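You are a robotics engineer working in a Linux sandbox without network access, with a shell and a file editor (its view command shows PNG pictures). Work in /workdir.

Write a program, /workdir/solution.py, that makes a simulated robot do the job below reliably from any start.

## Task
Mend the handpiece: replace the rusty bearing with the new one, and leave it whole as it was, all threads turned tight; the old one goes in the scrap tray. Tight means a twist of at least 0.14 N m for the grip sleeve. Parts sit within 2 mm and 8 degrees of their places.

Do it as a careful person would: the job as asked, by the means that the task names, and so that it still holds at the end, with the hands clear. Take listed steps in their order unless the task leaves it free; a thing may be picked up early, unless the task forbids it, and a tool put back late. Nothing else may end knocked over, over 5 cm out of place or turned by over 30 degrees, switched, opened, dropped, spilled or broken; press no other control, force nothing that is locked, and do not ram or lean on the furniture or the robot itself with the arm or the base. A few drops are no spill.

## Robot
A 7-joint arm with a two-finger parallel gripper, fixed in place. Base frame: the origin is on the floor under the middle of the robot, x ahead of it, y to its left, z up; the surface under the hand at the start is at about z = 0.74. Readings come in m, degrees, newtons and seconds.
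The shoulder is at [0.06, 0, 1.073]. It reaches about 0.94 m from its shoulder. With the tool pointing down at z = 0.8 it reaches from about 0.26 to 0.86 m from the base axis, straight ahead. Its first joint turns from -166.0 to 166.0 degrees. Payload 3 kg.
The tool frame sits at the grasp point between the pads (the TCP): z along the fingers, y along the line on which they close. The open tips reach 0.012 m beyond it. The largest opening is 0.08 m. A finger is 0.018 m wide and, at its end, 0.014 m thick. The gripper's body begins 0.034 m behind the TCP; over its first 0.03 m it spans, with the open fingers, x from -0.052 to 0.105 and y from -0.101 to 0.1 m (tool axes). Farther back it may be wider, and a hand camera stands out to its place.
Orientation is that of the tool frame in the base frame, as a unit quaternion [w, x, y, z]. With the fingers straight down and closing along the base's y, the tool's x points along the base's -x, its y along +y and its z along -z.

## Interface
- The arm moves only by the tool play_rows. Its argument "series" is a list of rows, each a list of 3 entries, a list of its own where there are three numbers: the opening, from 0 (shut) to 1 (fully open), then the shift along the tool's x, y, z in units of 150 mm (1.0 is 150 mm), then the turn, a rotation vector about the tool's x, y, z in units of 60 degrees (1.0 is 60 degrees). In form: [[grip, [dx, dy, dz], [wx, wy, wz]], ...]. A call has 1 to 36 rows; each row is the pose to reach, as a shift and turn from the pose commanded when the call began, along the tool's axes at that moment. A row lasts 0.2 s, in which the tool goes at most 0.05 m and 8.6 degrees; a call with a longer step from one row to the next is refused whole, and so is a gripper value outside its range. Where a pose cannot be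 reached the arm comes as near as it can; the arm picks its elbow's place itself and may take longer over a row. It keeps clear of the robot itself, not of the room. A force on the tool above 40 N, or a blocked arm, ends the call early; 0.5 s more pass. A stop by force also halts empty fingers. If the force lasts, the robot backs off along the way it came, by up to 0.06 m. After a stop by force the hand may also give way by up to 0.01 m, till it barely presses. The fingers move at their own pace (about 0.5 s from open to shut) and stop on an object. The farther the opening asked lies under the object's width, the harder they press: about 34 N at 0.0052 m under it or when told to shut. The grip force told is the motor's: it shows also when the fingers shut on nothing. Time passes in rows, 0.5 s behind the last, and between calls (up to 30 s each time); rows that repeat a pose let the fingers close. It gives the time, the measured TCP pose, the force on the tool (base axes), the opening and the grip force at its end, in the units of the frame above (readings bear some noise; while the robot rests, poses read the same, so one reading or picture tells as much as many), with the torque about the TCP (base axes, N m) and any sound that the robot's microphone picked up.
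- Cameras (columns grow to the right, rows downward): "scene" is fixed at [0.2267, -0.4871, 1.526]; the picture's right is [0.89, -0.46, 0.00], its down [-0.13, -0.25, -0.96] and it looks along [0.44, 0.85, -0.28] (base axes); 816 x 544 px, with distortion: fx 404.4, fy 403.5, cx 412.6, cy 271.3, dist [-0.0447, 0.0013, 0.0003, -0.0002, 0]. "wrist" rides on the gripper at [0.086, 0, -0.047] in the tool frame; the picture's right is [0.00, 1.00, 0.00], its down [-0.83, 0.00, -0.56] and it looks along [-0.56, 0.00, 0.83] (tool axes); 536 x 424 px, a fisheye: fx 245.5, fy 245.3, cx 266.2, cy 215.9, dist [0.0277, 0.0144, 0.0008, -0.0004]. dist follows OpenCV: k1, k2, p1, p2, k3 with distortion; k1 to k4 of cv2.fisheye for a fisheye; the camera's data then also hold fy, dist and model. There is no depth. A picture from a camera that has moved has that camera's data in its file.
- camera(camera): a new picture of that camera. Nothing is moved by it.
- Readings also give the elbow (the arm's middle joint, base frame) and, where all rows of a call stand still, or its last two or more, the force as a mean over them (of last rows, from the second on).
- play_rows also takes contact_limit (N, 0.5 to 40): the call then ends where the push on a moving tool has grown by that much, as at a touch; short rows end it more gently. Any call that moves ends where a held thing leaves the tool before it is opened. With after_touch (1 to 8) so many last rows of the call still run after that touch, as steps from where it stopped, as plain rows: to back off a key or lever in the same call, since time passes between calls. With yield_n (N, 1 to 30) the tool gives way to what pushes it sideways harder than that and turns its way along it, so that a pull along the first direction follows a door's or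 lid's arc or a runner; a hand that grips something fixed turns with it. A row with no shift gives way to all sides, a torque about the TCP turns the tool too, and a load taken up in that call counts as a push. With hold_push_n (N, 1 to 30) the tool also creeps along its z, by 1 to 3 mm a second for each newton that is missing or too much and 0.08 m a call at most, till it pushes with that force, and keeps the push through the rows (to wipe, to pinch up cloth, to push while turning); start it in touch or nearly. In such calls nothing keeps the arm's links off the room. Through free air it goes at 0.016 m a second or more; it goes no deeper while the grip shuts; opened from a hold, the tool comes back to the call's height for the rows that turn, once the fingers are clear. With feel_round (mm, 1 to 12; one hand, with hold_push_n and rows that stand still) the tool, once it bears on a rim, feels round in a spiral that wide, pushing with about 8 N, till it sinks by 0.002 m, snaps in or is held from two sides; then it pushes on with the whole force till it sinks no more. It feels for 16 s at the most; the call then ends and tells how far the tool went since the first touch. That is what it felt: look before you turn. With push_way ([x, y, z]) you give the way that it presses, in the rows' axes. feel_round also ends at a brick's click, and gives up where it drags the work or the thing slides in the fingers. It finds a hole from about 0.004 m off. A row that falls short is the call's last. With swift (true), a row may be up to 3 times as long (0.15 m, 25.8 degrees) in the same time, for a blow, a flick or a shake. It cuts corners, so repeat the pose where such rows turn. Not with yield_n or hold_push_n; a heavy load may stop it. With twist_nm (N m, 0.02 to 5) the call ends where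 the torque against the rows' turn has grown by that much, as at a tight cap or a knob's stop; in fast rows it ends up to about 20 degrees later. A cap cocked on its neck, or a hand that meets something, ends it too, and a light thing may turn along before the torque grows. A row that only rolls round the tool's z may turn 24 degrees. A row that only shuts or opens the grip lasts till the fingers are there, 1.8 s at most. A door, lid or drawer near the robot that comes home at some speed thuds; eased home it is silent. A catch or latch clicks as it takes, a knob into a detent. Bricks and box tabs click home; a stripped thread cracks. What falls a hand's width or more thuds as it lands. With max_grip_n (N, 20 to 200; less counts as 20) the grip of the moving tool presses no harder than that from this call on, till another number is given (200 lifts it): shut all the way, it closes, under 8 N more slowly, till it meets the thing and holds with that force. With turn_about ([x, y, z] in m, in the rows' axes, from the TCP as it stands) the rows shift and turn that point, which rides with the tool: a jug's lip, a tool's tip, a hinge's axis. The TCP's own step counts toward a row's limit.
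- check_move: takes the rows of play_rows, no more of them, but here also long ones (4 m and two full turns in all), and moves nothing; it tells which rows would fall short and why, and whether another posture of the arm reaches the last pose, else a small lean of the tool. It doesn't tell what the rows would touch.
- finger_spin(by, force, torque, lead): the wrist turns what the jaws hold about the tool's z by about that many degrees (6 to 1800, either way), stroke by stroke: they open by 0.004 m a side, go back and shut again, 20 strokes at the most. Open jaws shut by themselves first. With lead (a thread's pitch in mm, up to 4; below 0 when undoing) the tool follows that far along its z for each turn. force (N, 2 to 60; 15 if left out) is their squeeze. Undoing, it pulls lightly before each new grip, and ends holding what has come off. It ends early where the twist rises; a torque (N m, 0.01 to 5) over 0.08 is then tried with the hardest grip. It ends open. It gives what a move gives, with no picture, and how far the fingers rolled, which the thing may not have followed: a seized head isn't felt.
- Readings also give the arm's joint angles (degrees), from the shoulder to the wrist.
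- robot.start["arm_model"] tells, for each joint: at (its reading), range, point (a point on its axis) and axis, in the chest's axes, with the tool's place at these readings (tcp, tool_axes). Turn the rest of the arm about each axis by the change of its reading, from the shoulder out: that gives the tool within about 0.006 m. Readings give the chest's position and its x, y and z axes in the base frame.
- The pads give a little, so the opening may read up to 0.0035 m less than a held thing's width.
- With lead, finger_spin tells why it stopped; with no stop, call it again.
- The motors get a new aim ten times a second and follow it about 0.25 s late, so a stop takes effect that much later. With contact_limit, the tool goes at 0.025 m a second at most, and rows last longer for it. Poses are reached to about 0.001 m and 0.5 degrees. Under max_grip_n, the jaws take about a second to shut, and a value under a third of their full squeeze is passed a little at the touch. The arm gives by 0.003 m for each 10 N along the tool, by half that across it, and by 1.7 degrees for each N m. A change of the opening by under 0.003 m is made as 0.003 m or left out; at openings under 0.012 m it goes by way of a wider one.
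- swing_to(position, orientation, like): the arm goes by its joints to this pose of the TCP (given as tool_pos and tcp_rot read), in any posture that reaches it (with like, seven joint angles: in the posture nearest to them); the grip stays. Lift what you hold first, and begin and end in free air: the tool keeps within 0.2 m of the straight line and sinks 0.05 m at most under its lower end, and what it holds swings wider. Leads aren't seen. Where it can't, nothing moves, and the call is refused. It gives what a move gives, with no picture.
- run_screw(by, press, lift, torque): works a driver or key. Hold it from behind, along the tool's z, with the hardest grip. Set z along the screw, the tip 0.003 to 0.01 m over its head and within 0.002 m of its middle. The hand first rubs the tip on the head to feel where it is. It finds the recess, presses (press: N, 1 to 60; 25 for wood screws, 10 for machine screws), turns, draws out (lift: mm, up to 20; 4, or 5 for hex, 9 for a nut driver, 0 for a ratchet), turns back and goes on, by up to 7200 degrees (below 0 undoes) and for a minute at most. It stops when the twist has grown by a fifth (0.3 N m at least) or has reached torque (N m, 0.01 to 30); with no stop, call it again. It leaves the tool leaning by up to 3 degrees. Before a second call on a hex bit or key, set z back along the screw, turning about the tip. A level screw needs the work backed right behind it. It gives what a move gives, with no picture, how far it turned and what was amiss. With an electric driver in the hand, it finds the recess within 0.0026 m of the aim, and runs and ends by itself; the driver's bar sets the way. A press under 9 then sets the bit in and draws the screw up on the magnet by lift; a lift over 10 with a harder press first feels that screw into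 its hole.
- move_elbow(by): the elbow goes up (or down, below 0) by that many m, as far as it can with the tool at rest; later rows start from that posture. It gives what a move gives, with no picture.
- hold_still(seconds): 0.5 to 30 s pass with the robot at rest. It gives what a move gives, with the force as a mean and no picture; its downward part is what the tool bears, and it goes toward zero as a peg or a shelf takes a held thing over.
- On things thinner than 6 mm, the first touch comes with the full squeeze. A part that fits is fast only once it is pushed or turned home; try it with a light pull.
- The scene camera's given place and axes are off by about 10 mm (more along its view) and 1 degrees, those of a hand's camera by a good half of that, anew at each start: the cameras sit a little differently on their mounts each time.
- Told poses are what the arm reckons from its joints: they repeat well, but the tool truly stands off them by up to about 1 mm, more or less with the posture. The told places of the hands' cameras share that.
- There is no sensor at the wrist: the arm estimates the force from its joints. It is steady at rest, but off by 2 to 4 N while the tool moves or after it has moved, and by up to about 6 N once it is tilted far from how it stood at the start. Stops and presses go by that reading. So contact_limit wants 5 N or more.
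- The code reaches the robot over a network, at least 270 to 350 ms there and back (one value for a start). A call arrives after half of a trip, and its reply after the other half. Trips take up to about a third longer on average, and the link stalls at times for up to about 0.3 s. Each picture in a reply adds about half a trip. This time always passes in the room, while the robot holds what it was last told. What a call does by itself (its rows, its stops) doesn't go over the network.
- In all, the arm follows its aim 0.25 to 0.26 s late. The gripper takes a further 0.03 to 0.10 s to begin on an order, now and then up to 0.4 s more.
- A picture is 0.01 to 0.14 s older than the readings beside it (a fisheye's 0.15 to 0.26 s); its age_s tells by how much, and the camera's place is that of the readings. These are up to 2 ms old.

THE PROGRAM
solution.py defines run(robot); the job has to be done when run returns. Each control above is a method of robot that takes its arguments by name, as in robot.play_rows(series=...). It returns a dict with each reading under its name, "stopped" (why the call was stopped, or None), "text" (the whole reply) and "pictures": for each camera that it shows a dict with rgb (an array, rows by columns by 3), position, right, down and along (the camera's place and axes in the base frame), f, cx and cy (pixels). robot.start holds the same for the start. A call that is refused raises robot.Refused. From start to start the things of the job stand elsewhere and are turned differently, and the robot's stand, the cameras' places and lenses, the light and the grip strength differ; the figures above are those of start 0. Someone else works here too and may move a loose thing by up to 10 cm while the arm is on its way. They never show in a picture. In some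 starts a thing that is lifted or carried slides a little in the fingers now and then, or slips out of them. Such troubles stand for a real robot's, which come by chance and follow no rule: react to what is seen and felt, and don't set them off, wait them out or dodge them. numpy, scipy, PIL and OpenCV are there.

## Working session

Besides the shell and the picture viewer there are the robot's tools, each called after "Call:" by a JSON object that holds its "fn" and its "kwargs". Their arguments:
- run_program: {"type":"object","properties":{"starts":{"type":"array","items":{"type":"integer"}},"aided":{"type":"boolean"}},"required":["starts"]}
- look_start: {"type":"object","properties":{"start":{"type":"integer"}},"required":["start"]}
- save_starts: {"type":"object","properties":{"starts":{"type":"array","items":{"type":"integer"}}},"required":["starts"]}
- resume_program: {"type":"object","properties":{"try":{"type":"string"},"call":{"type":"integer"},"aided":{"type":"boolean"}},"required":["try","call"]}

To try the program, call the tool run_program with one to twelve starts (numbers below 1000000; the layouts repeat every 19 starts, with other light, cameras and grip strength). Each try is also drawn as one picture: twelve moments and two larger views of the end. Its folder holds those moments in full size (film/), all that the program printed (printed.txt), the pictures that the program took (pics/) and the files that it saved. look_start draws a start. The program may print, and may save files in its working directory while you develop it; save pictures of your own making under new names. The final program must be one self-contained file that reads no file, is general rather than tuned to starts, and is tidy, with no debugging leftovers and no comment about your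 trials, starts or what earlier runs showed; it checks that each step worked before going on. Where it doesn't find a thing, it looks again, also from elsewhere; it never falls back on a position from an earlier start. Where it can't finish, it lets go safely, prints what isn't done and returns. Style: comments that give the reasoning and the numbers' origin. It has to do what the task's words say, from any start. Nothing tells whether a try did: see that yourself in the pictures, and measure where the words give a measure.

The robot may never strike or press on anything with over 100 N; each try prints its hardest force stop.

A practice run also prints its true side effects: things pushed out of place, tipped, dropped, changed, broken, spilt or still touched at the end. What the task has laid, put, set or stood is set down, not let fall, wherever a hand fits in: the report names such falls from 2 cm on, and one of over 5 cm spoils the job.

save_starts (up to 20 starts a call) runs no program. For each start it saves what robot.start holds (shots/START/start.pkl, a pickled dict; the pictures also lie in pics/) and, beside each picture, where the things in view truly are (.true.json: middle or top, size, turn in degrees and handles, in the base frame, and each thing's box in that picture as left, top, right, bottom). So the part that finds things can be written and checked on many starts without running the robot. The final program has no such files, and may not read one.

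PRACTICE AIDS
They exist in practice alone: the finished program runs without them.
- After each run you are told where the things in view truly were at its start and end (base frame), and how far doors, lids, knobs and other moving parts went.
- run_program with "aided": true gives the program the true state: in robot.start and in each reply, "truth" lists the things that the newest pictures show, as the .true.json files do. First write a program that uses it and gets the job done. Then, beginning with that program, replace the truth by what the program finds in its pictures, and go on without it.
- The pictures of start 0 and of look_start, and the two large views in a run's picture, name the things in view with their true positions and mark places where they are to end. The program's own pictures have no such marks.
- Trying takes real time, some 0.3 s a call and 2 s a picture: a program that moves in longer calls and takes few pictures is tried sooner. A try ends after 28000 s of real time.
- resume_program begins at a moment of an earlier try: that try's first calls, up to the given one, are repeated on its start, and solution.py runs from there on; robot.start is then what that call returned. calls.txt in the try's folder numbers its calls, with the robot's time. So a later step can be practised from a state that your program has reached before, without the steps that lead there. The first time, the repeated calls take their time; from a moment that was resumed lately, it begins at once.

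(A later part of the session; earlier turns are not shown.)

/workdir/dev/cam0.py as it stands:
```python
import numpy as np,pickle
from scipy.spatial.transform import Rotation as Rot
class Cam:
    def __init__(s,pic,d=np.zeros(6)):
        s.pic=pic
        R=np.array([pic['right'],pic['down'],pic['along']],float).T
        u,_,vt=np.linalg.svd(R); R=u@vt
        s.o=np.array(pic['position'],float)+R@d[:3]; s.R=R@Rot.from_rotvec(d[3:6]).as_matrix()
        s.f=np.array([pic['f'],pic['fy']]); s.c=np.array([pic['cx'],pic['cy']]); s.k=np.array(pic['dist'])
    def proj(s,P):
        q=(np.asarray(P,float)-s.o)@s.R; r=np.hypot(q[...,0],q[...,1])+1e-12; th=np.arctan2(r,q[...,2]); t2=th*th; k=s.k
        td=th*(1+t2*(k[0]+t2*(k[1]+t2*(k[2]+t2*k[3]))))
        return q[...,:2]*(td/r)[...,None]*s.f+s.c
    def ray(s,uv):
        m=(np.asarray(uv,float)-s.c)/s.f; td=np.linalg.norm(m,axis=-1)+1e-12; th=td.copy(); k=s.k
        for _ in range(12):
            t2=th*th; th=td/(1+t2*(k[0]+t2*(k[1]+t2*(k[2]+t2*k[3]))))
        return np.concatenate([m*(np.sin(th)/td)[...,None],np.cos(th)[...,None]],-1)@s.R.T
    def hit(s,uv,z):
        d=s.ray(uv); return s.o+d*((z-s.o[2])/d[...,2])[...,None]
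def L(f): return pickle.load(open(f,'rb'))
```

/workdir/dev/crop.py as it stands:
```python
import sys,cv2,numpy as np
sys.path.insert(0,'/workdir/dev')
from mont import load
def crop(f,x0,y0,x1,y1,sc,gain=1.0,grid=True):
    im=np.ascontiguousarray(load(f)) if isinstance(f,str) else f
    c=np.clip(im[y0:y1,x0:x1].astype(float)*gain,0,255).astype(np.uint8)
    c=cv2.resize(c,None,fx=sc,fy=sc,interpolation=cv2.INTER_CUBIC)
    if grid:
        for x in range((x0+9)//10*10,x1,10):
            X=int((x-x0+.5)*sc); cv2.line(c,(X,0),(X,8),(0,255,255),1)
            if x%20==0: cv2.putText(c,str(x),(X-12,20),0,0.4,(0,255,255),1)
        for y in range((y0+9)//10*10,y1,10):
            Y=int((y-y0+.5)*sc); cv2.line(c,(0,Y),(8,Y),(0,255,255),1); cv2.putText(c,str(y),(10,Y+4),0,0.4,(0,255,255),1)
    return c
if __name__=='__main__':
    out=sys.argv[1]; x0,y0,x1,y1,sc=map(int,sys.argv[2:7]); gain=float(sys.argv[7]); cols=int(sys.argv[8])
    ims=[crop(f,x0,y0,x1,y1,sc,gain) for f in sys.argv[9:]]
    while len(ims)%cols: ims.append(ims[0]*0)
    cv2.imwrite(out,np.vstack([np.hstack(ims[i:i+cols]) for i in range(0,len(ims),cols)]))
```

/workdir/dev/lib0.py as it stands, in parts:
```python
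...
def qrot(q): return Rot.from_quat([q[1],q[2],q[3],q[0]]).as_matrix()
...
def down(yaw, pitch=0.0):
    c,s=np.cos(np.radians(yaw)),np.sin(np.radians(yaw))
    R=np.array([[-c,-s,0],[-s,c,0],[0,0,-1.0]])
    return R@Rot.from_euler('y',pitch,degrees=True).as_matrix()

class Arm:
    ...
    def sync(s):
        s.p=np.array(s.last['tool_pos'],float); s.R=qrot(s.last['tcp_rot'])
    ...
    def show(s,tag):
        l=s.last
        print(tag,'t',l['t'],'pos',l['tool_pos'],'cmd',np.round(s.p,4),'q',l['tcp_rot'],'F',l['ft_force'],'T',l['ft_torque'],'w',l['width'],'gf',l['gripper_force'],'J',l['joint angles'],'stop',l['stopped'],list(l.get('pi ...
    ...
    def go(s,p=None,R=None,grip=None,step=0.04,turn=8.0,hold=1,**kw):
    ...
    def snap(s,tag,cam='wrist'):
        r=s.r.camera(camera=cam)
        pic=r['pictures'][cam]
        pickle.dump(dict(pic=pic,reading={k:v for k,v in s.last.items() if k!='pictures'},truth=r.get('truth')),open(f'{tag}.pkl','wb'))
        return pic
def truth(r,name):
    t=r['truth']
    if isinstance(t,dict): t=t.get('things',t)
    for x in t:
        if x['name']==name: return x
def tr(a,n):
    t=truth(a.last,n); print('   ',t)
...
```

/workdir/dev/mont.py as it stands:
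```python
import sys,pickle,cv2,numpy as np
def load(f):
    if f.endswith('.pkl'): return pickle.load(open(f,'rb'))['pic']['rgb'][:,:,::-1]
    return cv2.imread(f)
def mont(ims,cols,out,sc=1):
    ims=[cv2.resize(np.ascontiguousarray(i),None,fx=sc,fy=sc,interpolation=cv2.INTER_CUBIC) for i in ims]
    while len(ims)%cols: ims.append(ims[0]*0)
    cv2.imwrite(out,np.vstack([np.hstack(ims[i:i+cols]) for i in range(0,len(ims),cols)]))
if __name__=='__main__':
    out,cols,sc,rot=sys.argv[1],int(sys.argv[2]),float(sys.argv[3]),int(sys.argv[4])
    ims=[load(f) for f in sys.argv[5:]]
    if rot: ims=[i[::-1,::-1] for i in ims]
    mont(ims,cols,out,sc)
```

View /tmp/m.png

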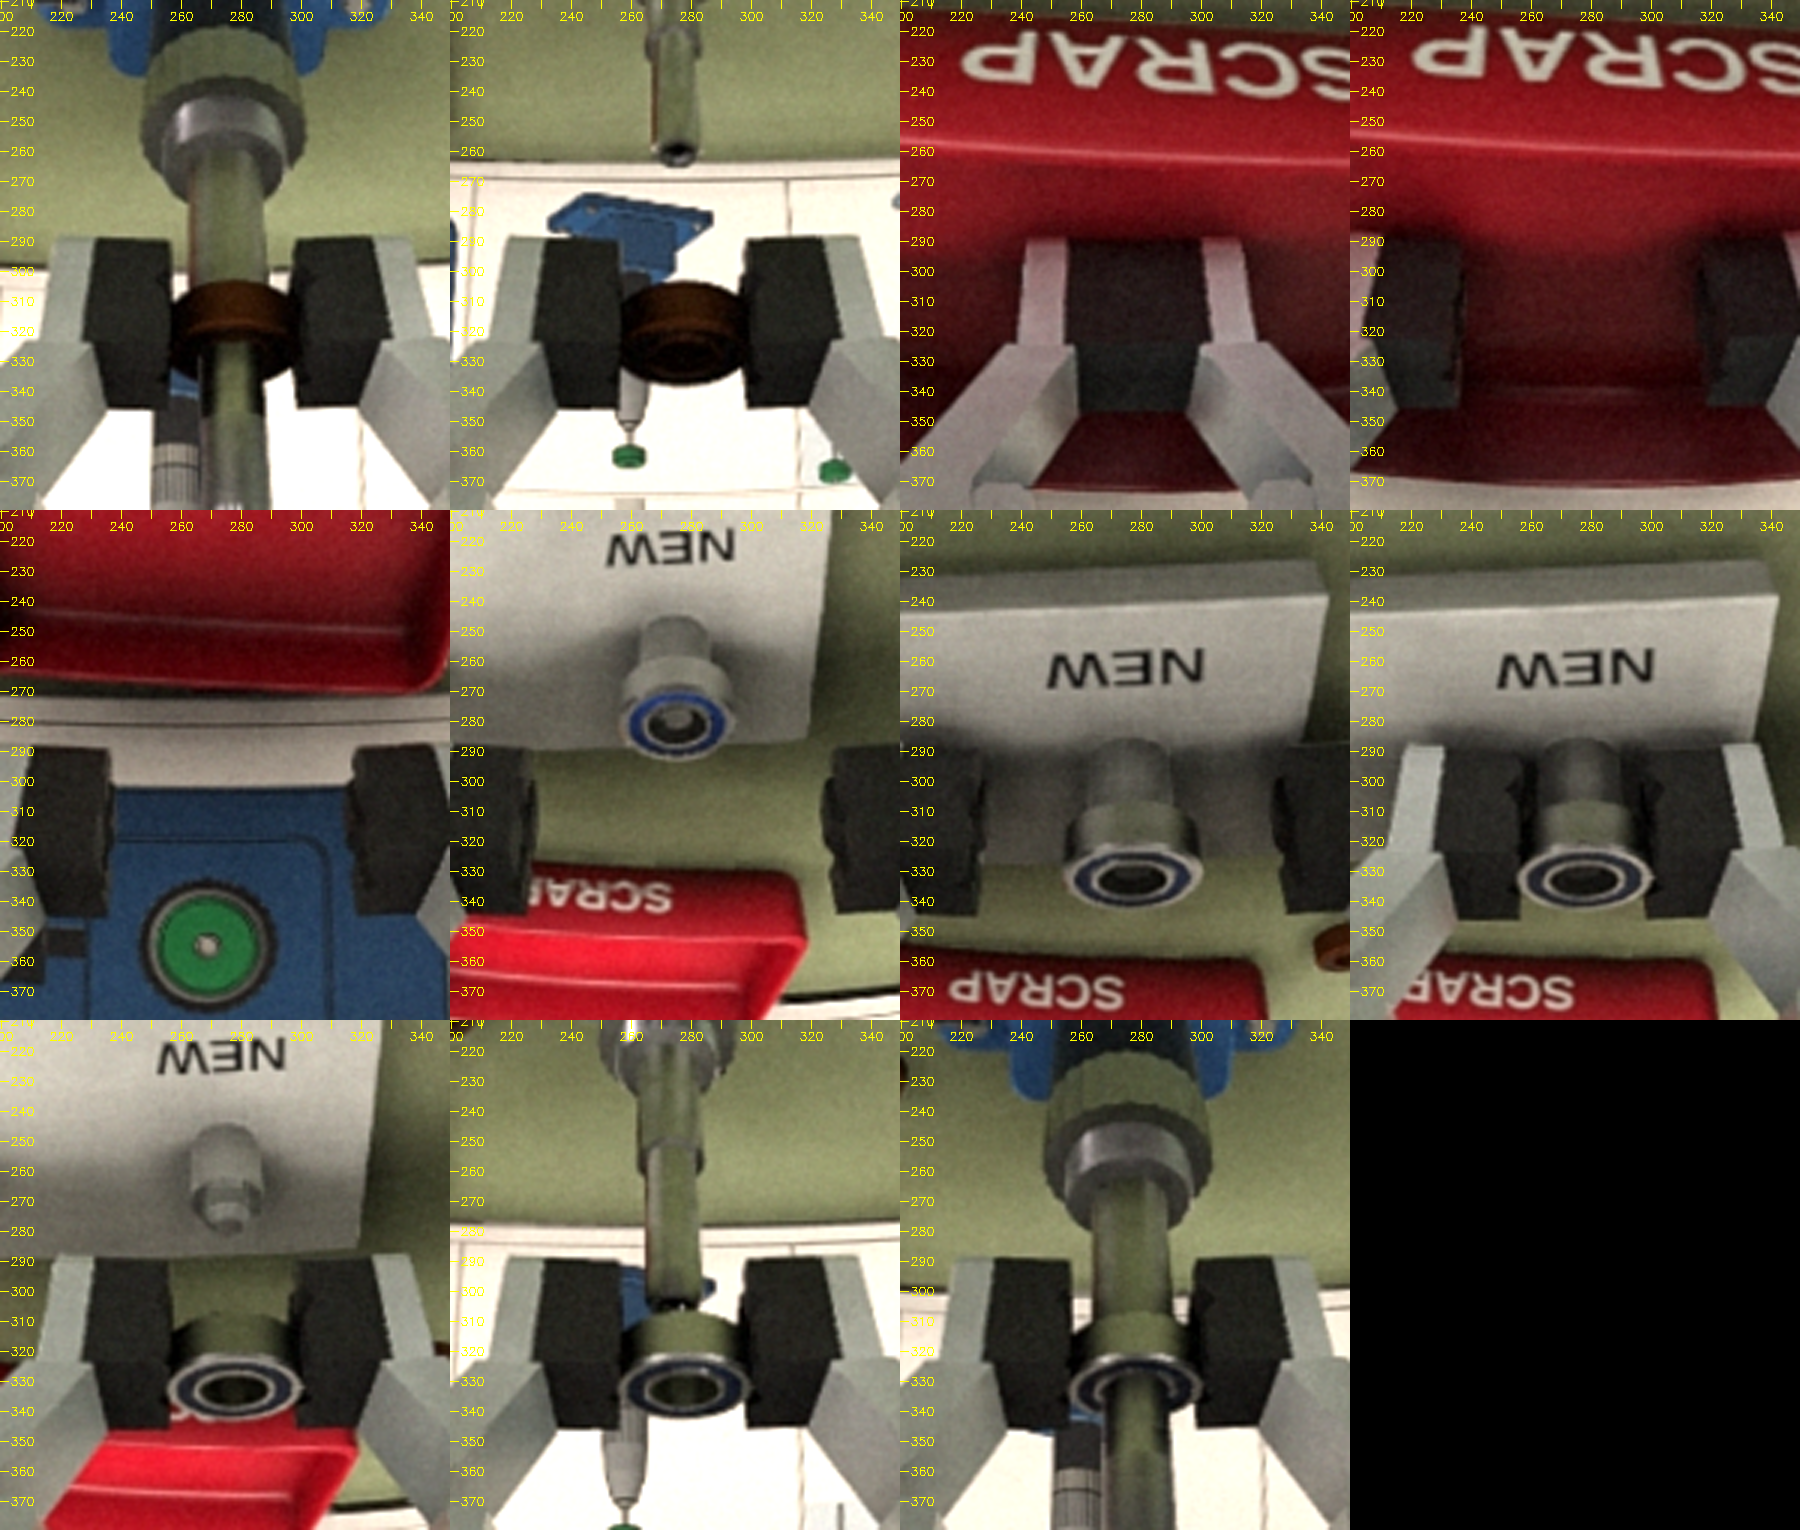

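```bash
cd /workdir/runs/007_start0; sed -n 86,100p calls.txt; ls film; cd /workdir; cat > dev/e7.py <<'EOF'
def run(robot):
    a=Arm(robot); a.grip=0
    Z=np.array([0,0,1.]);T=np.array([0.52,0.527,0])
    a.show('start')
    a.go(T+0.92*Z); a.show('moved'); print(a.last['text']); a.snap('d0'); tr(a,'rusty bearing')
EOF
cat dev/lib0.py dev/e7.py > solution.py
```

```text
86 218.6 s play_rows
87 220.5 s play_rows
88 223.5 s play_rows
89 223.9 s camera
90 225.7 s play_rows
91 227.5 s play_rows
92 230.7 s play_rows
93 231.1 s camera
94 232.4 s play_rows
95 234.1 s play_rows
96 234.4 s camera
97 236.0 s play_rows
98 236.3 s camera
99 238.3 s play_rows
100 239.8 s play_rows
00_144s.png
01_162s.png
02_174s.png
03_183s.png
04_194s.png
05_205s.png
06_205s.png
07_217s.png
08_231s.png
09_244s.png
10_257s.png
11_270s.png
```

View /workdir/runs/007_start0/film.png

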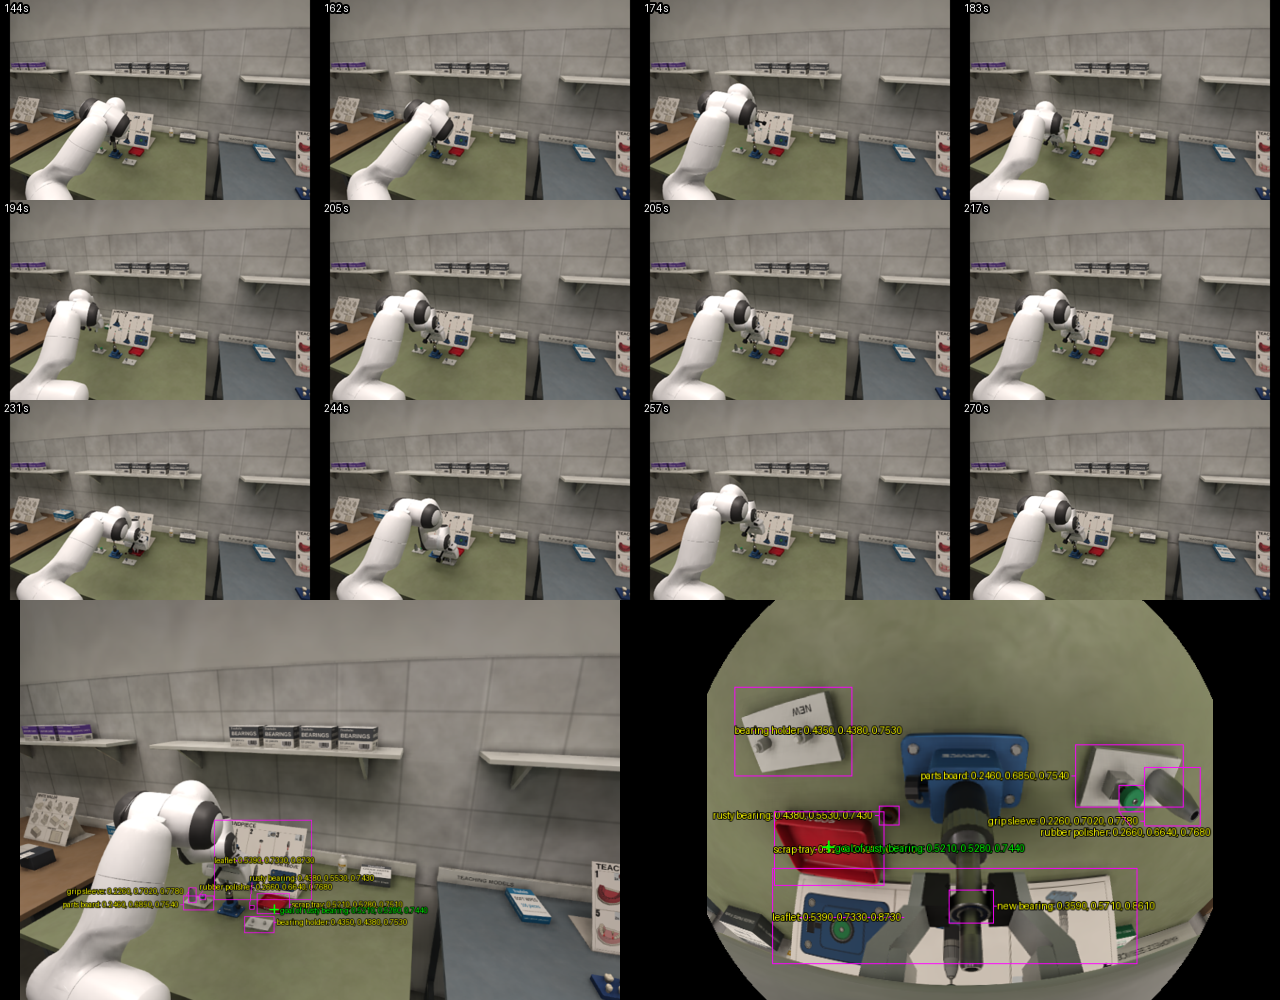

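Call:
{"fn": "resume_program", "kwargs": {"try": "007_start0", "call": 89, "aided": true}}

```text
start 0: the program ran to its end; ended at 227 s after 2 calls; force stops 0; side effects: motor worn is still touched; picture: runs/008_start0/film.png
truly, at the start (base frame, m): new bearing middle [0.417, 0.454, 0.765], turned -42.0 degrees; grip sleeve middle [0.359, 0.571, 0.853], turned -45.0 degrees; rubber polisher middle [0.359, 0.571, 0.892], turned -45.0 degrees; scrap tray top [0.52, 0.527, 0.744], turned -49.0 degrees; parts board middle [0.246, 0.684, 0.754], turned -45.0 degrees; bearing holder middle [0.435, 0.438, 0.753], turned -42.0 degrees
truly, at the end (base frame, m): new bearing middle [0.417, 0.454, 0.765], turned -42.0 degrees; grip sleeve middle [0.226, 0.702, 0.778], turned 133.0 degrees; rubber polisher middle [0.266, 0.664, 0.768], turned -45.0 degrees; rusty bearing middle [0.521, 0.529, 0.919], turned -46.0 degrees; scrap tray top [0.52, 0.527, 0.744], turned -49.0 degrees; scrap tray middle [0.52, 0.527, 0.751], turned -49.0 degrees; bearing holder middle [0.435, 0.438, 0.753], turned -42.0 degrees; leaflet middle [0.539, 0.733, 0.873], turned -45.0 degrees; parts board middle [0.246, 0.685, 0.754], turned -45.0 degrees; spindle oil bottle middle [0.898, 0.601, 0.79], turned -53.0 degrees
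start t 223.9 pos [0.3593, 0.5705, 0.9204] cmd [0.3593 0.5705 0.9204] q [-0.002, -0.383, 0.924, 0.002] F [-0.1, 1.8, 1.4] T [-0.03, 0.06, -0.05] w 0.016 gf 33.8 J [44.5, 27.7, 19.6, 105.0, -11.4, 49.2, 24.5] stop None ['wrist']
moved t 226.1 pos [0.5201, 0.5276, 0.9208] cmd [0.52  0.527 0.92 ] q [0.0, -0.383, 0.924, 0.001] F [-0.5, 1.3, 1.9] T [-0.12, 0.05, 0.13] w 0.016 gf 34.3 J [35.9, 36.7, 15.9, 89.5, -11.3, 55.4, 10.1] stop None []
t: 226.1
tool_pos: [0.5201, 0.5276, 0.9208]
tcp_rot: [0.0, -0.383, 0.924, 0.001]
ft_force: [-0.5, 1.3, 1.9]
ft_torque: [-0.12, 0.05, 0.13]
width: 0.016
gripper_force: 34.3
joint angles: [35.9, 36.7, 15.9, 89.5, -11.3, 55.4, 10.1]
elbow: [0.251, 0.166, 1.2791]
joints allow a turn about the tool's z of: [120.0, -240.0]
chest position: [0.0003, 0.0001, 1.073]
chest axes: [[1.0, -0.0001, 0.0], [0.0001, 1.0, 0.0], [0.0, 0.0, 1.0]]
    {'name': 'rusty bearing', 'centre': [0.521, 0.529, 0.919], 'size': [0.017, 0.017, 0.006], 'yaw': -46.0, 'tilt': 0, 'foot_top_z': [0.916, 0.922]}
```

```bash
cd /workdir; tail -2 runs/007_start0/calls.txt; cat > dev/e8.py <<'EOF'
def run(robot):
    a=Arm(robot); a.grip=0
    H=np.array([0.359,0.571,0]); yaw=45
    u=np.array([np.cos(np.radians(yaw)),np.sin(np.radians(yaw)),0]); v=np.array([-u[1],u[0],0]); Z=np.array([0,0,1.])
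    a.go(a.p-0.004*Z,step=0.001); a.show('press'); tr(a,'new bearing');a.go(a.p+0.004*Z,step=0.002)
    a.go(grip=0.5,hold=2); a.go(H+0.93*Z,down(yaw)); a.snap('c0'); tr(a,'new bearing')
    B=np.array([0.2265,0.702,0])
    a.go(B+0.93*Z,grip=0.6); a.go(B+0.83*Z); a.go(B+0.778*Z,step=0.01); a.go(grip=0,hold=3); a.show('gripped'); tr(a,'grip sleeve')
    a.go(B+0.81*Z,step=0.008); a.go(B+0.935*Z); a.show('up'); a.go(H+0.935*Z); a.show('over'); a.go(H+0.92*Z,step=0.005); a.show('over'); a.snap('c1'); tr(a,'grip sleeve')
    a.go(H+0.85*Z,step=0.003,contact_limit=6); a.show('on'); a.snap('c2'); tr(a,'grip sleeve')
    for k in range(8):
        a.last=robot.finger_spin(by=360,force=30,lead=1.0,torque=0.2); a.sync(); a.show('spin'); print(a.last['text'].split('chest axes')[1][50:]); a.snap(f't{k}'); tr(a,'grip sleeve')
        if a.last['stopped']: break
EOF
cat dev/lib0.py dev/e8.py > solution.py
```

```text
120 269.2 s play_rows
121 269.5 s camera
```

Call:
{"fn": "resume_program", "kwargs": {"try": "007_start0", "call": 121, "aided": true}}

```text
start 0: the program ran to its end; ended at 393 s after 23 calls; force stops 1, the hardest at 41 N; side effects: none; picture: runs/009_start0/film.png
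truly, at the start (base frame, m): new bearing middle [0.417, 0.454, 0.765], turned -42.0 degrees; grip sleeve middle [0.359, 0.571, 0.853], turned -45.0 degrees; rubber polisher middle [0.359, 0.571, 0.892], turned -45.0 degrees; scrap tray top [0.52, 0.527, 0.744], turned -49.0 degrees; parts board middle [0.246, 0.684, 0.754], turned -45.0 degrees; bearing holder middle [0.435, 0.438, 0.753], turned -42.0 degrees
truly, at the end (base frame, m): new bearing middle [0.417, 0.454, 0.765], turned -42.0 degrees; grip sleeve middle [0.359, 0.571, 0.853], turned 131.0 degrees; rubber polisher middle [0.266, 0.664, 0.768], turned -45.0 degrees; rusty bearing middle [0.558, 0.518, 0.747], turned -45.0 degrees; scrap tray top [0.52, 0.527, 0.744], turned -49.0 degrees; bearing holder middle [0.435, 0.438, 0.753], turned -42.0 degrees; parts board middle [0.246, 0.685, 0.754], turned -45.0 degrees; scrap tray middle [0.52, 0.527, 0.751], turned -49.0 degrees; leaflet middle [0.539, 0.733, 0.873], turned -45.0 degrees
290.1 pos [0.3591, 0.5696, 0.9351] cmd [0.359 0.571 0.935] q [0.002, -0.381, 0.925, 0.002] F [-0.6, 2.1, 1.3] T [-0.07, -0.12, -0.15] w 0.0258 gf 33.9 J [44.3, 26.1, 19.8, 105.1, -11.2, 50.3, 24.6] stop None []
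over t 292.0 pos [0.3586, 0.5695, 0.9198] cmd [0.359 0.571 0.92 ] q [0.002, -0.381, 0.925, 0.002] F [-0.3, 1.3, 1.1] T [0.04, -0.26, -0.01] w 0.0258 gf 33.6 J [44.6, 27.4, 19.4, 105.6, -11.7, 48.6, 25.0] stop None []
    {'name': 'grip sleeve', 'centre': [0.36, 0.571, 0.92], 'size': [0.027, 0.027, 0.057], 'yaw': 133.0, 'tilt': 0, 'foot_top_z': [0.892, 0.949]}
on t 299.0 pos [0.3584, 0.5701, 0.8566] cmd [0.3584 0.5701 0.8566] q [0.002, -0.381, 0.925, 0.002] F [-1.1, 1.2, 1.9] T [0.26, -0.14, -0.11] w 0.0258 gf 34.0 J [45.9, 33.7, 17.6, 106.0, -14.4, 42.1, 26.7] stop stopped in row 4: the force on the tool changed by as much as was asked; the commanded pose now lies on the row's line, as far along as the tool got []
    {'name': 'grip sleeve', 'centre': [0.359, 0.571, 0.857], 'size': [0.027, 0.027, 0.057], 'yaw': 132.0, 'tilt': 0, 'foot_top_z': [0.828, 0.885]}
spin t 327.8 pos [0.3595, 0.5713, 0.8559] cmd [0.3595 0.5713 0.8559] q [0.001, -0.38, 0.925, 0.002] F [-1.3, 2.2, 2.6] T [-0.1, -0.33, 0.12] w 0.041 gf 0.0 J [55.6, 32.8, 7.2, 105.8, -5.9, 41.6, 21.4] stop None []
0]]
stops so far: 1, the hardest at 41 N
fingers rolled: 360.0
strokes: 4
    {'name': 'grip sleeve', 'centre': [0.359, 0.571, 0.855], 'size': [0.027, 0.027, 0.057], 'yaw': 131.0, 'tilt': 0, 'foot_top_z': [0.827, 0.884]}
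spin t 356.4 pos [0.3595, 0.5716, 0.8552] cmd [0.3595 0.5716 0.8552] q [0.005, -0.379, 0.925, 0.003] F [1.4, 1.4, 1.6] T [-0.12, 0.23, 0.0] w 0.041 gf 0.0 J [56.1, 32.7, 6.7, 106.1, -5.7, 40.9, 21.5] stop None []
0]]
stops so far: 1, the hardest at 41 N
fingers rolled: 360.0
strokes: 4
    {'name': 'grip sleeve', 'centre': [0.359, 0.571, 0.854], 'size': [0.027, 0.027, 0.057], 'yaw': 131.0, 'tilt': 0, 'foot_top_z': [0.826, 0.883]}
spin t 392.7 pos [0.3598, 0.5711, 0.8542] cmd [0.3598 0.5711 0.8542] q [-0.004, 0.832, -0.555, -0.001] F [-1.6, 2.8, 2.1] T [-0.19, -0.2, 0.1] w 0.0407 gf 0.0 J [43.9, 34.4, 19.7, 105.7, -16.4, 42.1, -40.0] stop the twist at the wrist rose to the torque asked for []
0]]
stops so far: 1, the hardest at 41 N
fingers rolled: 316.0
strokes: 5
stopped: the twist at the wrist rose to the torque asked for
    {'name': 'grip sleeve', 'centre': [0.359, 0.571, 0.853], 'size': [0.027, 0.027, 0.057], 'yaw': 131.0, 'tilt': 0, 'foot_top_z': [0.825, 0.882]}
```

```bash
cd /workdir/runs/009_start0; cat printed.txt | cut -c1-330; tail -12 calls.txt
```

```text
press t 271.0 pos [0.3964, 0.5598, 0.8704] cmd [0.3966 0.5598 0.8705] q [0.0, -0.383, 0.924, 0.001] F [0.2, 1.0, 1.5] T [0.17, -0.02, -0.01] w 0.0 gf 26.4 J [42.3, 33.9, 18.3, 103.3, -14.2, 45.1, 22.7] stop None []
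    {'name': 'new bearing', 'centre': [0.417, 0.454, 0.765], 'size': [0.017, 0.017, 0.006], 'yaw': -42.0, 'tilt': 0, 'foot_top_z': [0.762, 0.768]}
    {'name': 'new bearing', 'centre': [0.417, 0.454, 0.765], 'size': [0.017, 0.017, 0.006], 'yaw': -42.0, 'tilt': 0, 'foot_top_z': [0.762, 0.768]}
gripped t 284.2 pos [0.2256, 0.7001, 0.7781] cmd [0.2265 0.702  0.778 ] q [0.002, -0.381, 0.925, 0.002] F [2.1, 1.3, 2.0] T [0.01, 0.13, 0.1] w 0.0258 gf 34.1 J [63.1, 54.5, 17.1, 82.0, -19.5, 46.2, 42.2] stop None []
    {'name': 'grip sleeve', 'centre': [0.226, 0.701, 0.779], 'size': [0.027, 0.027, 0.057], 'yaw': 133.0, 'tilt': 0, 'foot_top_z': [0.75, 0.807]}
up t 288.1 pos [0.2265, 0.7005, 0.9351] cmd [0.2265 0.702  0.935 ] q [0.002, -0.38, 0.925, 0.002] F [-1.3, 1.9, 3.6] T [-0.06, -0.21, -0.11] w 0.0258 gf 34.4 J [60.9, 40.0, 20.6, 82.8, -15.3, 59.6, 40.0] stop None []
over t 290.1 pos [0.3591, 0.5696, 0.9351] cmd [0.359 0.571 0.935] q [0.002, -0.381, 0.925, 0.002] F [-0.6, 2.1, 1.3] T [-0.07, -0.12, -0.15] w 0.0258 gf 33.9 J [44.3, 26.1, 19.8, 105.1, -11.2, 50.3, 24.6] stop None []
over t 292.0 pos [0.3586, 0.5695, 0.9198] cmd [0.359 0.571 0.92 ] q [0.002, -0.381, 0.925, 0.002] F [-0.3, 1.3, 1.1] T [0.04, -0.26, -0.01] w 0.0258 gf 33.6 J [44.6, 27.4, 19.4, 105.6, -11.7, 48.6, 25.0] stop None []
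    {'name': 'grip sleeve', 'centre': [0.36, 0.571, 0.92], 'size': [0.027, 0.027, 0.057], 'yaw': 133.0, 'tilt': 0, 'foot_top_z': [0.892, 0.949]}
on t 299.0 pos [0.3584, 0.5701, 0.8566] cmd [0.3584 0.5701 0.8566] q [0.002, -0.381, 0.925, 0.002] F [-1.1, 1.2, 1.9] T [0.26, -0.14, -0.11] w 0.0258 gf 34.0 J [45.9, 33.7, 17.6, 106.0, -14.4, 42.1, 26.7] stop stopped in row 4: the force on the tool changed by as much as was asked; the commanded pose now lies on the row's line, 
    {'name': 'grip sleeve', 'centre': [0.359, 0.571, 0.857], 'size': [0.027, 0.027, 0.057], 'yaw': 132.0, 'tilt': 0, 'foot_top_z': [0.828, 0.885]}
spin t 327.8 pos [0.3595, 0.5713, 0.8559] cmd [0.3595 0.5713 0.8559] q [0.001, -0.38, 0.925, 0.002] F [-1.3, 2.2, 2.6] T [-0.1, -0.33, 0.12] w 0.041 gf 0.0 J [55.6, 32.8, 7.2, 105.8, -5.9, 41.6, 21.4] stop None []
0]]
stops so far: 1, the hardest at 41 N
fingers rolled: 360.0
strokes: 4
    {'name': 'grip sleeve', 'centre': [0.359, 0.571, 0.855], 'size': [0.027, 0.027, 0.057], 'yaw': 131.0, 'tilt': 0, 'foot_top_z': [0.827, 0.884]}
spin t 356.4 pos [0.3595, 0.5716, 0.8552] cmd [0.3595 0.5716 0.8552] q [0.005, -0.379, 0.925, 0.003] F [1.4, 1.4, 1.6] T [-0.12, 0.23, 0.0] w 0.041 gf 0.0 J [56.1, 32.7, 6.7, 106.1, -5.7, 40.9, 21.5] stop None []
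0]]
stops so far: 1, the hardest at 41 N
fingers rolled: 360.0
strokes: 4
    {'name': 'grip sleeve', 'centre': [0.359, 0.571, 0.854], 'size': [0.027, 0.027, 0.057], 'yaw': 131.0, 'tilt': 0, 'foot_top_z': [0.826, 0.883]}
spin t 392.7 pos [0.3598, 0.5711, 0.8542] cmd [0.3598 0.5711 0.8542] q [-0.004, 0.832, -0.555, -0.001] F [-1.6, 2.8, 2.1] T [-0.19, -0.2, 0.1] w 0.0407 gf 0.0 J [43.9, 34.4, 19.7, 105.7, -16.4, 42.1, -40.0] stop the twist at the wrist rose to the torque asked for []
0]]
stops so far: 1, the hardest at 41 N
fingers rolled: 316.0
strokes: 5
stopped: the twist at the wrist rose to the torque asked for
    {'name': 'grip sleeve', 'centre': [0.359, 0.571, 0.853], 'size': [0.027, 0.027, 0.057], 'yaw': 131.0, 'tilt': 0, 'foot_top_z': [0.825, 0.882]}
133 290.1 s play_rows
134 292.0 s play_rows
135 292.3 s camera
136 297.3 s play_rows
137 299.0 s play_rows
138 299.3 s camera
139 327.8 s finger_spin
140 328.1 s camera
141 356.4 s finger_spin
142 356.8 s camera
143 392.7 s finger_spin
144 393.0 s camera
```

```bash
cd /workdir; cat > dev/e9.py <<'EOF'
def run(robot):
    a=Arm(robot)
    H=np.array([0.359,0.571,0]); Z=np.array([0,0,1.])
    a.go(H+0.853*Z,down(100),hold=2)
    a.go(grip=0,max_grip_n=200,hold=3); a.last=robot.hold_still(seconds=1); print(0,a.last['ft_torque'],a.last['gripper_force'])
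    for k in range(1,30):
        a.go(R=down(100-2*k),turn=1,hold=2); t=a.last['ft_torque']; a.last=robot.hold_still(seconds=1)
        R=qrot(a.last['tcp_rot'])
        print(2*k,round(np.degrees(np.arctan2(-R[1,0],-R[0,0])),1),t,a.last['ft_torque'],a.last['ft_force'],truth(robot.camera(camera='wrist'),'grip sleeve')['yaw'] if k%3==0 else '',[l for l in a.last['text'].split('\n') if 'sound' in l or 'heard' in l])
    print(a.last['text'])
EOF
cat dev/lib0.py dev/e9.py > solution.py
```

```text
(no output)
```

Call:
{"fn": "resume_program", "kwargs": {"try": "009_start0", "call": 144, "aided": true}}

```text
start 0: the program ran to its end; ended at 508 s after 70 calls; force stops 1, the hardest at 41 N; side effects: motor sleeve is still touched; picture: runs/010_start0/film.png
truly, at the start (base frame, m): new bearing middle [0.417, 0.454, 0.765], turned -42.0 degrees; grip sleeve middle [0.359, 0.571, 0.853], turned -45.0 degrees; rubber polisher middle [0.359, 0.571, 0.892], turned -45.0 degrees; scrap tray top [0.52, 0.527, 0.744], turned -49.0 degrees; parts board middle [0.246, 0.684, 0.754], turned -45.0 degrees; bearing holder middle [0.435, 0.438, 0.753], turned -42.0 degrees
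truly, at the end (base frame, m): new bearing middle [0.417, 0.454, 0.765], turned -42.0 degrees; grip sleeve middle [0.359, 0.571, 0.853], turned 131.0 degrees; rubber polisher middle [0.266, 0.664, 0.768], turned -45.0 degrees; rusty bearing middle [0.558, 0.518, 0.747], turned -45.0 degrees; scrap tray top [0.52, 0.527, 0.744], turned -49.0 degrees; bearing holder middle [0.435, 0.438, 0.753], turned -42.0 degrees; parts board middle [0.246, 0.685, 0.754], turned -45.0 degrees; scrap tray middle [0.52, 0.527, 0.751], turned -49.0 degrees; leaflet middle [0.539, 0.733, 0.873], turned -45.0 degrees
0 [0.08, -0.08, 0.01] 34.1
2 98.3 [-0.06, 0.13, 0.14] [-0.04, 0.13, 0.09] [3.8, 3.8, 2.5]  []
4 96.2 [0.0, -0.03, 0.03] [-0.03, -0.04, -0.02] [3.1, 3.3, 2.3]  []
6 94.1 [-0.02, -0.04, -0.01] [-0.01, -0.02, -0.06] [4.4, 2.5, 2.4] 131.0 []
8 92.1 [-0.03, -0.02, -0.09] [-0.02, -0.02, -0.13] [4.7, 3.1, 1.9]  []
10 90.2 [-0.05, -0.06, -0.05] [-0.07, -0.07, -0.08] [3.0, 0.2, 1.1]  []
12 88.2 [-0.09, -0.1, -0.03] [-0.09, -0.11, -0.07] [2.9, 1.0, 1.5] 131.0 []
14 86.4 [-0.19, 0.09, 0.09] [-0.2, 0.13, 0.06] [5.4, 4.1, 1.1]  []
16 84.4 [-0.06, -0.07, 0.12] [-0.07, -0.1, 0.06] [4.7, 2.9, 1.5]  []
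18 82.6 [-0.27, -0.23, 0.37] [-0.26, -0.23, 0.34] [4.0, 3.8, 0.2] 131.0 []
20 80.8 [-0.21, -0.07, 0.33] [-0.19, -0.09, 0.22] [4.7, 2.7, 2.4]  []
22 78.8 [-0.21, 0.03, 0.28] [-0.22, 0.07, 0.32] [3.6, 4.0, 1.8]  []
24 76.8 [-0.1, 0.17, 0.28] [-0.09, 0.16, 0.12] [4.1, 0.0, 0.4] 131.0 []
26 74.5 [0.04, 0.05, 0.2] [0.04, 0.03, 0.08] [5.3, 1.8, 1.4]  []
28 72.4 [0.05, 0.04, 0.2] [0.02, 0.06, 0.17] [5.0, 2.0, 1.7]  []
30 70.0 [-0.08, 0.2, 0.0] [-0.1, 0.19, -0.15] [3.7, 0.1, 1.1] 131.0 []
32 68.2 [0.05, -0.01, 0.03] [0.07, 0.0, -0.01] [3.1, 1.6, 0.6]  []
34 66.1 [0.1, 0.11, 0.04] [0.1, 0.12, -0.07] [3.2, 0.5, 2.8]  []
36 64.0 [0.04, -0.16, 0.16] [0.06, -0.18, 0.09] [1.7, 0.2, 3.4] 131.0 []
38 62.3 [-0.01, 0.02, 0.09] [0.03, 0.02, 0.06] [5.2, 2.9, 2.1]  []
40 59.9 [-0.05, -0.1, 0.11] [-0.04, -0.1, 0.01] [3.6, 2.9, 2.5]  []
42 58.1 [-0.12, 0.1, 0.14] [-0.13, 0.12, 0.09] [4.9, 2.3, 2.5] 131.0 []
44 56.4 [-0.24, -0.04, 0.12] [-0.21, -0.05, 0.08] [3.1, 3.0, 3.3]  []
46 54.8 [-0.08, -0.07, 0.18] [-0.09, -0.07, 0.14] [2.9, 1.1, 1.5]  []
48 52.8 [-0.08, -0.08, 0.25] [-0.09, -0.06, 0.27] [3.6, 1.1, 2.1] 131.0 []
50 50.8 [-0.18, 0.06, 0.32] [-0.16, 0.06, 0.24] [4.9, 0.5, 3.6]  []
52 48.6 [0.0, 0.05, 0.13] [0.0, 0.07, 0.1] [4.9, 2.0, 2.9]  []
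54 46.3 [0.06, -0.28, 0.25] [0.04, -0.24, 0.19] [3.3, 2.2, 1.9] 131.0 []
56 44.6 [-0.02, -0.2, 0.18] [-0.01, -0.23, 0.12] [2.8, -0.9, 2.7]  []
58 42.5 [-0.03, -0.13, 0.15] [-0.02, -0.12, 0.08] [3.3, -1.4, 0.5]  []
t: 507.7
tool_pos: [0.3596, 0.5714, 0.8535]
tcp_rot: [0.002, -0.362, 0.932, 0.001]
ft_force: [3.3, -1.4, 0.5]
mean force: [3.33, -1.41, 0.57]
ft_torque: [-0.02, -0.12, 0.08]
width: 0.0258
gripper_force: 34.1
joint angles: [55.6, 33.1, 7.2, 105.8, -6.1, 41.3, 23.8]
elbow: [0.188, 0.2049, 1.2932]
chest position: [0.0004, 0.0001, 1.073]
chest axes: [[1.0, 0.0, -0.0001], [0.0, 1.0, 0.0], [0.0001, 0.0, 1.0]]
stops so far: 1, the hardest at 41 N
```

```bash
cd /workdir/runs/010_start0; cat printed.txt | cut -c1-330
```

```text
0 [0.08, -0.08, 0.01] 34.1
2 98.3 [-0.06, 0.13, 0.14] [-0.04, 0.13, 0.09] [3.8, 3.8, 2.5]  []
4 96.2 [0.0, -0.03, 0.03] [-0.03, -0.04, -0.02] [3.1, 3.3, 2.3]  []
6 94.1 [-0.02, -0.04, -0.01] [-0.01, -0.02, -0.06] [4.4, 2.5, 2.4] 131.0 []
8 92.1 [-0.03, -0.02, -0.09] [-0.02, -0.02, -0.13] [4.7, 3.1, 1.9]  []
10 90.2 [-0.05, -0.06, -0.05] [-0.07, -0.07, -0.08] [3.0, 0.2, 1.1]  []
12 88.2 [-0.09, -0.1, -0.03] [-0.09, -0.11, -0.07] [2.9, 1.0, 1.5] 131.0 []
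14 86.4 [-0.19, 0.09, 0.09] [-0.2, 0.13, 0.06] [5.4, 4.1, 1.1]  []
16 84.4 [-0.06, -0.07, 0.12] [-0.07, -0.1, 0.06] [4.7, 2.9, 1.5]  []
18 82.6 [-0.27, -0.23, 0.37] [-0.26, -0.23, 0.34] [4.0, 3.8, 0.2] 131.0 []
20 80.8 [-0.21, -0.07, 0.33] [-0.19, -0.09, 0.22] [4.7, 2.7, 2.4]  []
22 78.8 [-0.21, 0.03, 0.28] [-0.22, 0.07, 0.32] [3.6, 4.0, 1.8]  []
24 76.8 [-0.1, 0.17, 0.28] [-0.09, 0.16, 0.12] [4.1, 0.0, 0.4] 131.0 []
26 74.5 [0.04, 0.05, 0.2] [0.04, 0.03, 0.08] [5.3, 1.8, 1.4]  []
28 72.4 [0.05, 0.04, 0.2] [0.02, 0.06, 0.17] [5.0, 2.0, 1.7]  []
30 70.0 [-0.08, 0.2, 0.0] [-0.1, 0.19, -0.15] [3.7, 0.1, 1.1] 131.0 []
32 68.2 [0.05, -0.01, 0.03] [0.07, 0.0, -0.01] [3.1, 1.6, 0.6]  []
34 66.1 [0.1, 0.11, 0.04] [0.1, 0.12, -0.07] [3.2, 0.5, 2.8]  []
36 64.0 [0.04, -0.16, 0.16] [0.06, -0.18, 0.09] [1.7, 0.2, 3.4] 131.0 []
38 62.3 [-0.01, 0.02, 0.09] [0.03, 0.02, 0.06] [5.2, 2.9, 2.1]  []
40 59.9 [-0.05, -0.1, 0.11] [-0.04, -0.1, 0.01] [3.6, 2.9, 2.5]  []
42 58.1 [-0.12, 0.1, 0.14] [-0.13, 0.12, 0.09] [4.9, 2.3, 2.5] 131.0 []
44 56.4 [-0.24, -0.04, 0.12] [-0.21, -0.05, 0.08] [3.1, 3.0, 3.3]  []
46 54.8 [-0.08, -0.07, 0.18] [-0.09, -0.07, 0.14] [2.9, 1.1, 1.5]  []
48 52.8 [-0.08, -0.08, 0.25] [-0.09, -0.06, 0.27] [3.6, 1.1, 2.1] 131.0 []
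50 50.8 [-0.18, 0.06, 0.32] [-0.16, 0.06, 0.24] [4.9, 0.5, 3.6]  []
52 48.6 [0.0, 0.05, 0.13] [0.0, 0.07, 0.1] [4.9, 2.0, 2.9]  []
54 46.3 [0.06, -0.28, 0.25] [0.04, -0.24, 0.19] [3.3, 2.2, 1.9] 131.0 []
56 44.6 [-0.02, -0.2, 0.18] [-0.01, -0.23, 0.12] [2.8, -0.9, 2.7]  []
58 42.5 [-0.03, -0.13, 0.15] [-0.02, -0.12, 0.08] [3.3, -1.4, 0.5]  []
t: 507.7
tool_pos: [0.3596, 0.5714, 0.8535]
tcp_rot: [0.002, -0.362, 0.932, 0.001]
ft_force: [3.3, -1.4, 0.5]
mean force: [3.33, -1.41, 0.57]
ft_torque: [-0.02, -0.12, 0.08]
width: 0.0258
gripper_force: 34.1
joint angles: [55.6, 33.1, 7.2, 105.8, -6.1, 41.3, 23.8]
elbow: [0.188, 0.2049, 1.2932]
chest position: [0.0004, 0.0001, 1.073]
chest axes: [[1.0, 0.0, -0.0001], [0.0, 1.0, 0.0], [0.0001, 0.0, 1.0]]
stops so far: 1, the hardest at 41 N
```

```bash
cd /workdir; python3 - <<'EOF'
import pickle,json,numpy as np,sys
sys.path.insert(0,'dev')
from cam0 import *
for s in range(19):
    d=pickle.load(open(f'shots/{s}/start.pkl','rb'))
    T={t['name']:t for c in('scene','wrist') for t in json.load(open(f'shots/{s}/pics/000_{c}.true.json'))['things']}
    H=np.array(T['grip sleeve']['centre'][:2]); y=np.radians(T['grip sleeve']['yaw']+90); u=np.array([np.cos(y),np.sin(y)]); v=np.array([-u[1],u[0]])
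    sh=np.array(d['arm_model']['point'][0]); loc=lambda p:np.round([(np.array(p[:2])-H)@u,(np.array(p[:2])-H)@v],3)
    r=lambda p:round(float(np.linalg.norm(np.array(p[:2])-sh[:2])),3)
    print(s,sh,'H',r(H),'blk',r(H+.132*v),'peg',r(H+.186*v),'tray',r(T['scrap tray']['top']),loc(T['scrap tray']['top']),'new',(r(T['new bearing']['centre']),loc(T['new bearing']['centre'])) if 'new bearing' in T else None)
# stand dimensions
pic=L('runs/002_start0/holder.pkl')['pic']
EOF
cd runs/002_start0; python3 /workdir/dev/crop.py /tmp/m.png 190 170 345 310 6 1.5 2 side0.pkl; python3 /workdir/dev/crop.py /tmp/m2.png 205 105 360 275 6 1.5 2 a1.pkl; python3 -c "
import cv2,numpy as np
a=cv2.imread('/tmp/m.png')[:,:930];b=cv2.imread('/tmp/m2.png')[:,:930]
a=np.vstack([a,np.zeros((b.shape[0]-a.shape[0],930,3),np.uint8)]);cv2.imwrite('/tmp/m.png',np.hstack([a,b]))"
```

```text
0 [0.06 0.   0.  ] H 0.645 blk 0.695 peg 0.722 tray 0.7 [ 0.083 -0.145] new (0.578, array([-0.042, -0.124]))
1 [0.06 0.   0.  ] H 0.623 blk 0.656 peg 0.676 tray 0.718 [ 0.095 -0.193] new (0.611, array([-0.01 , -0.167]))
2 [0.06 0.   0.  ] H 0.75 blk 0.77 peg 0.784 tray 0.851 [ 0.102 -0.091] new (0.708, array([-0.048, -0.157]))
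3 [0.06 0.   0.  ] H 0.693 blk 0.741 peg 0.766 tray 0.762 [ 0.096 -0.181] new (0.61, array([-0.057, -0.16 ]))
4 [0.06 0.   0.  ] H 0.755 blk 0.807 peg 0.834 tray 0.822 [ 0.096 -0.113] new (0.693, array([-0.028, -0.155]))
5 [0.06 0.   0.  ] H 0.645 blk 0.695 peg 0.722 tray 0.513 [-0.105 -0.136] new (0.662, array([ 0.047, -0.171]))
6 [0.06 0.   0.  ] H 0.721 blk 0.75 peg 0.768 tray 0.587 [-0.136 -0.001] new NoneTraceback (most recent call last):
  File "<stdin>", line 10, in <module>
KeyError: 'top'
```

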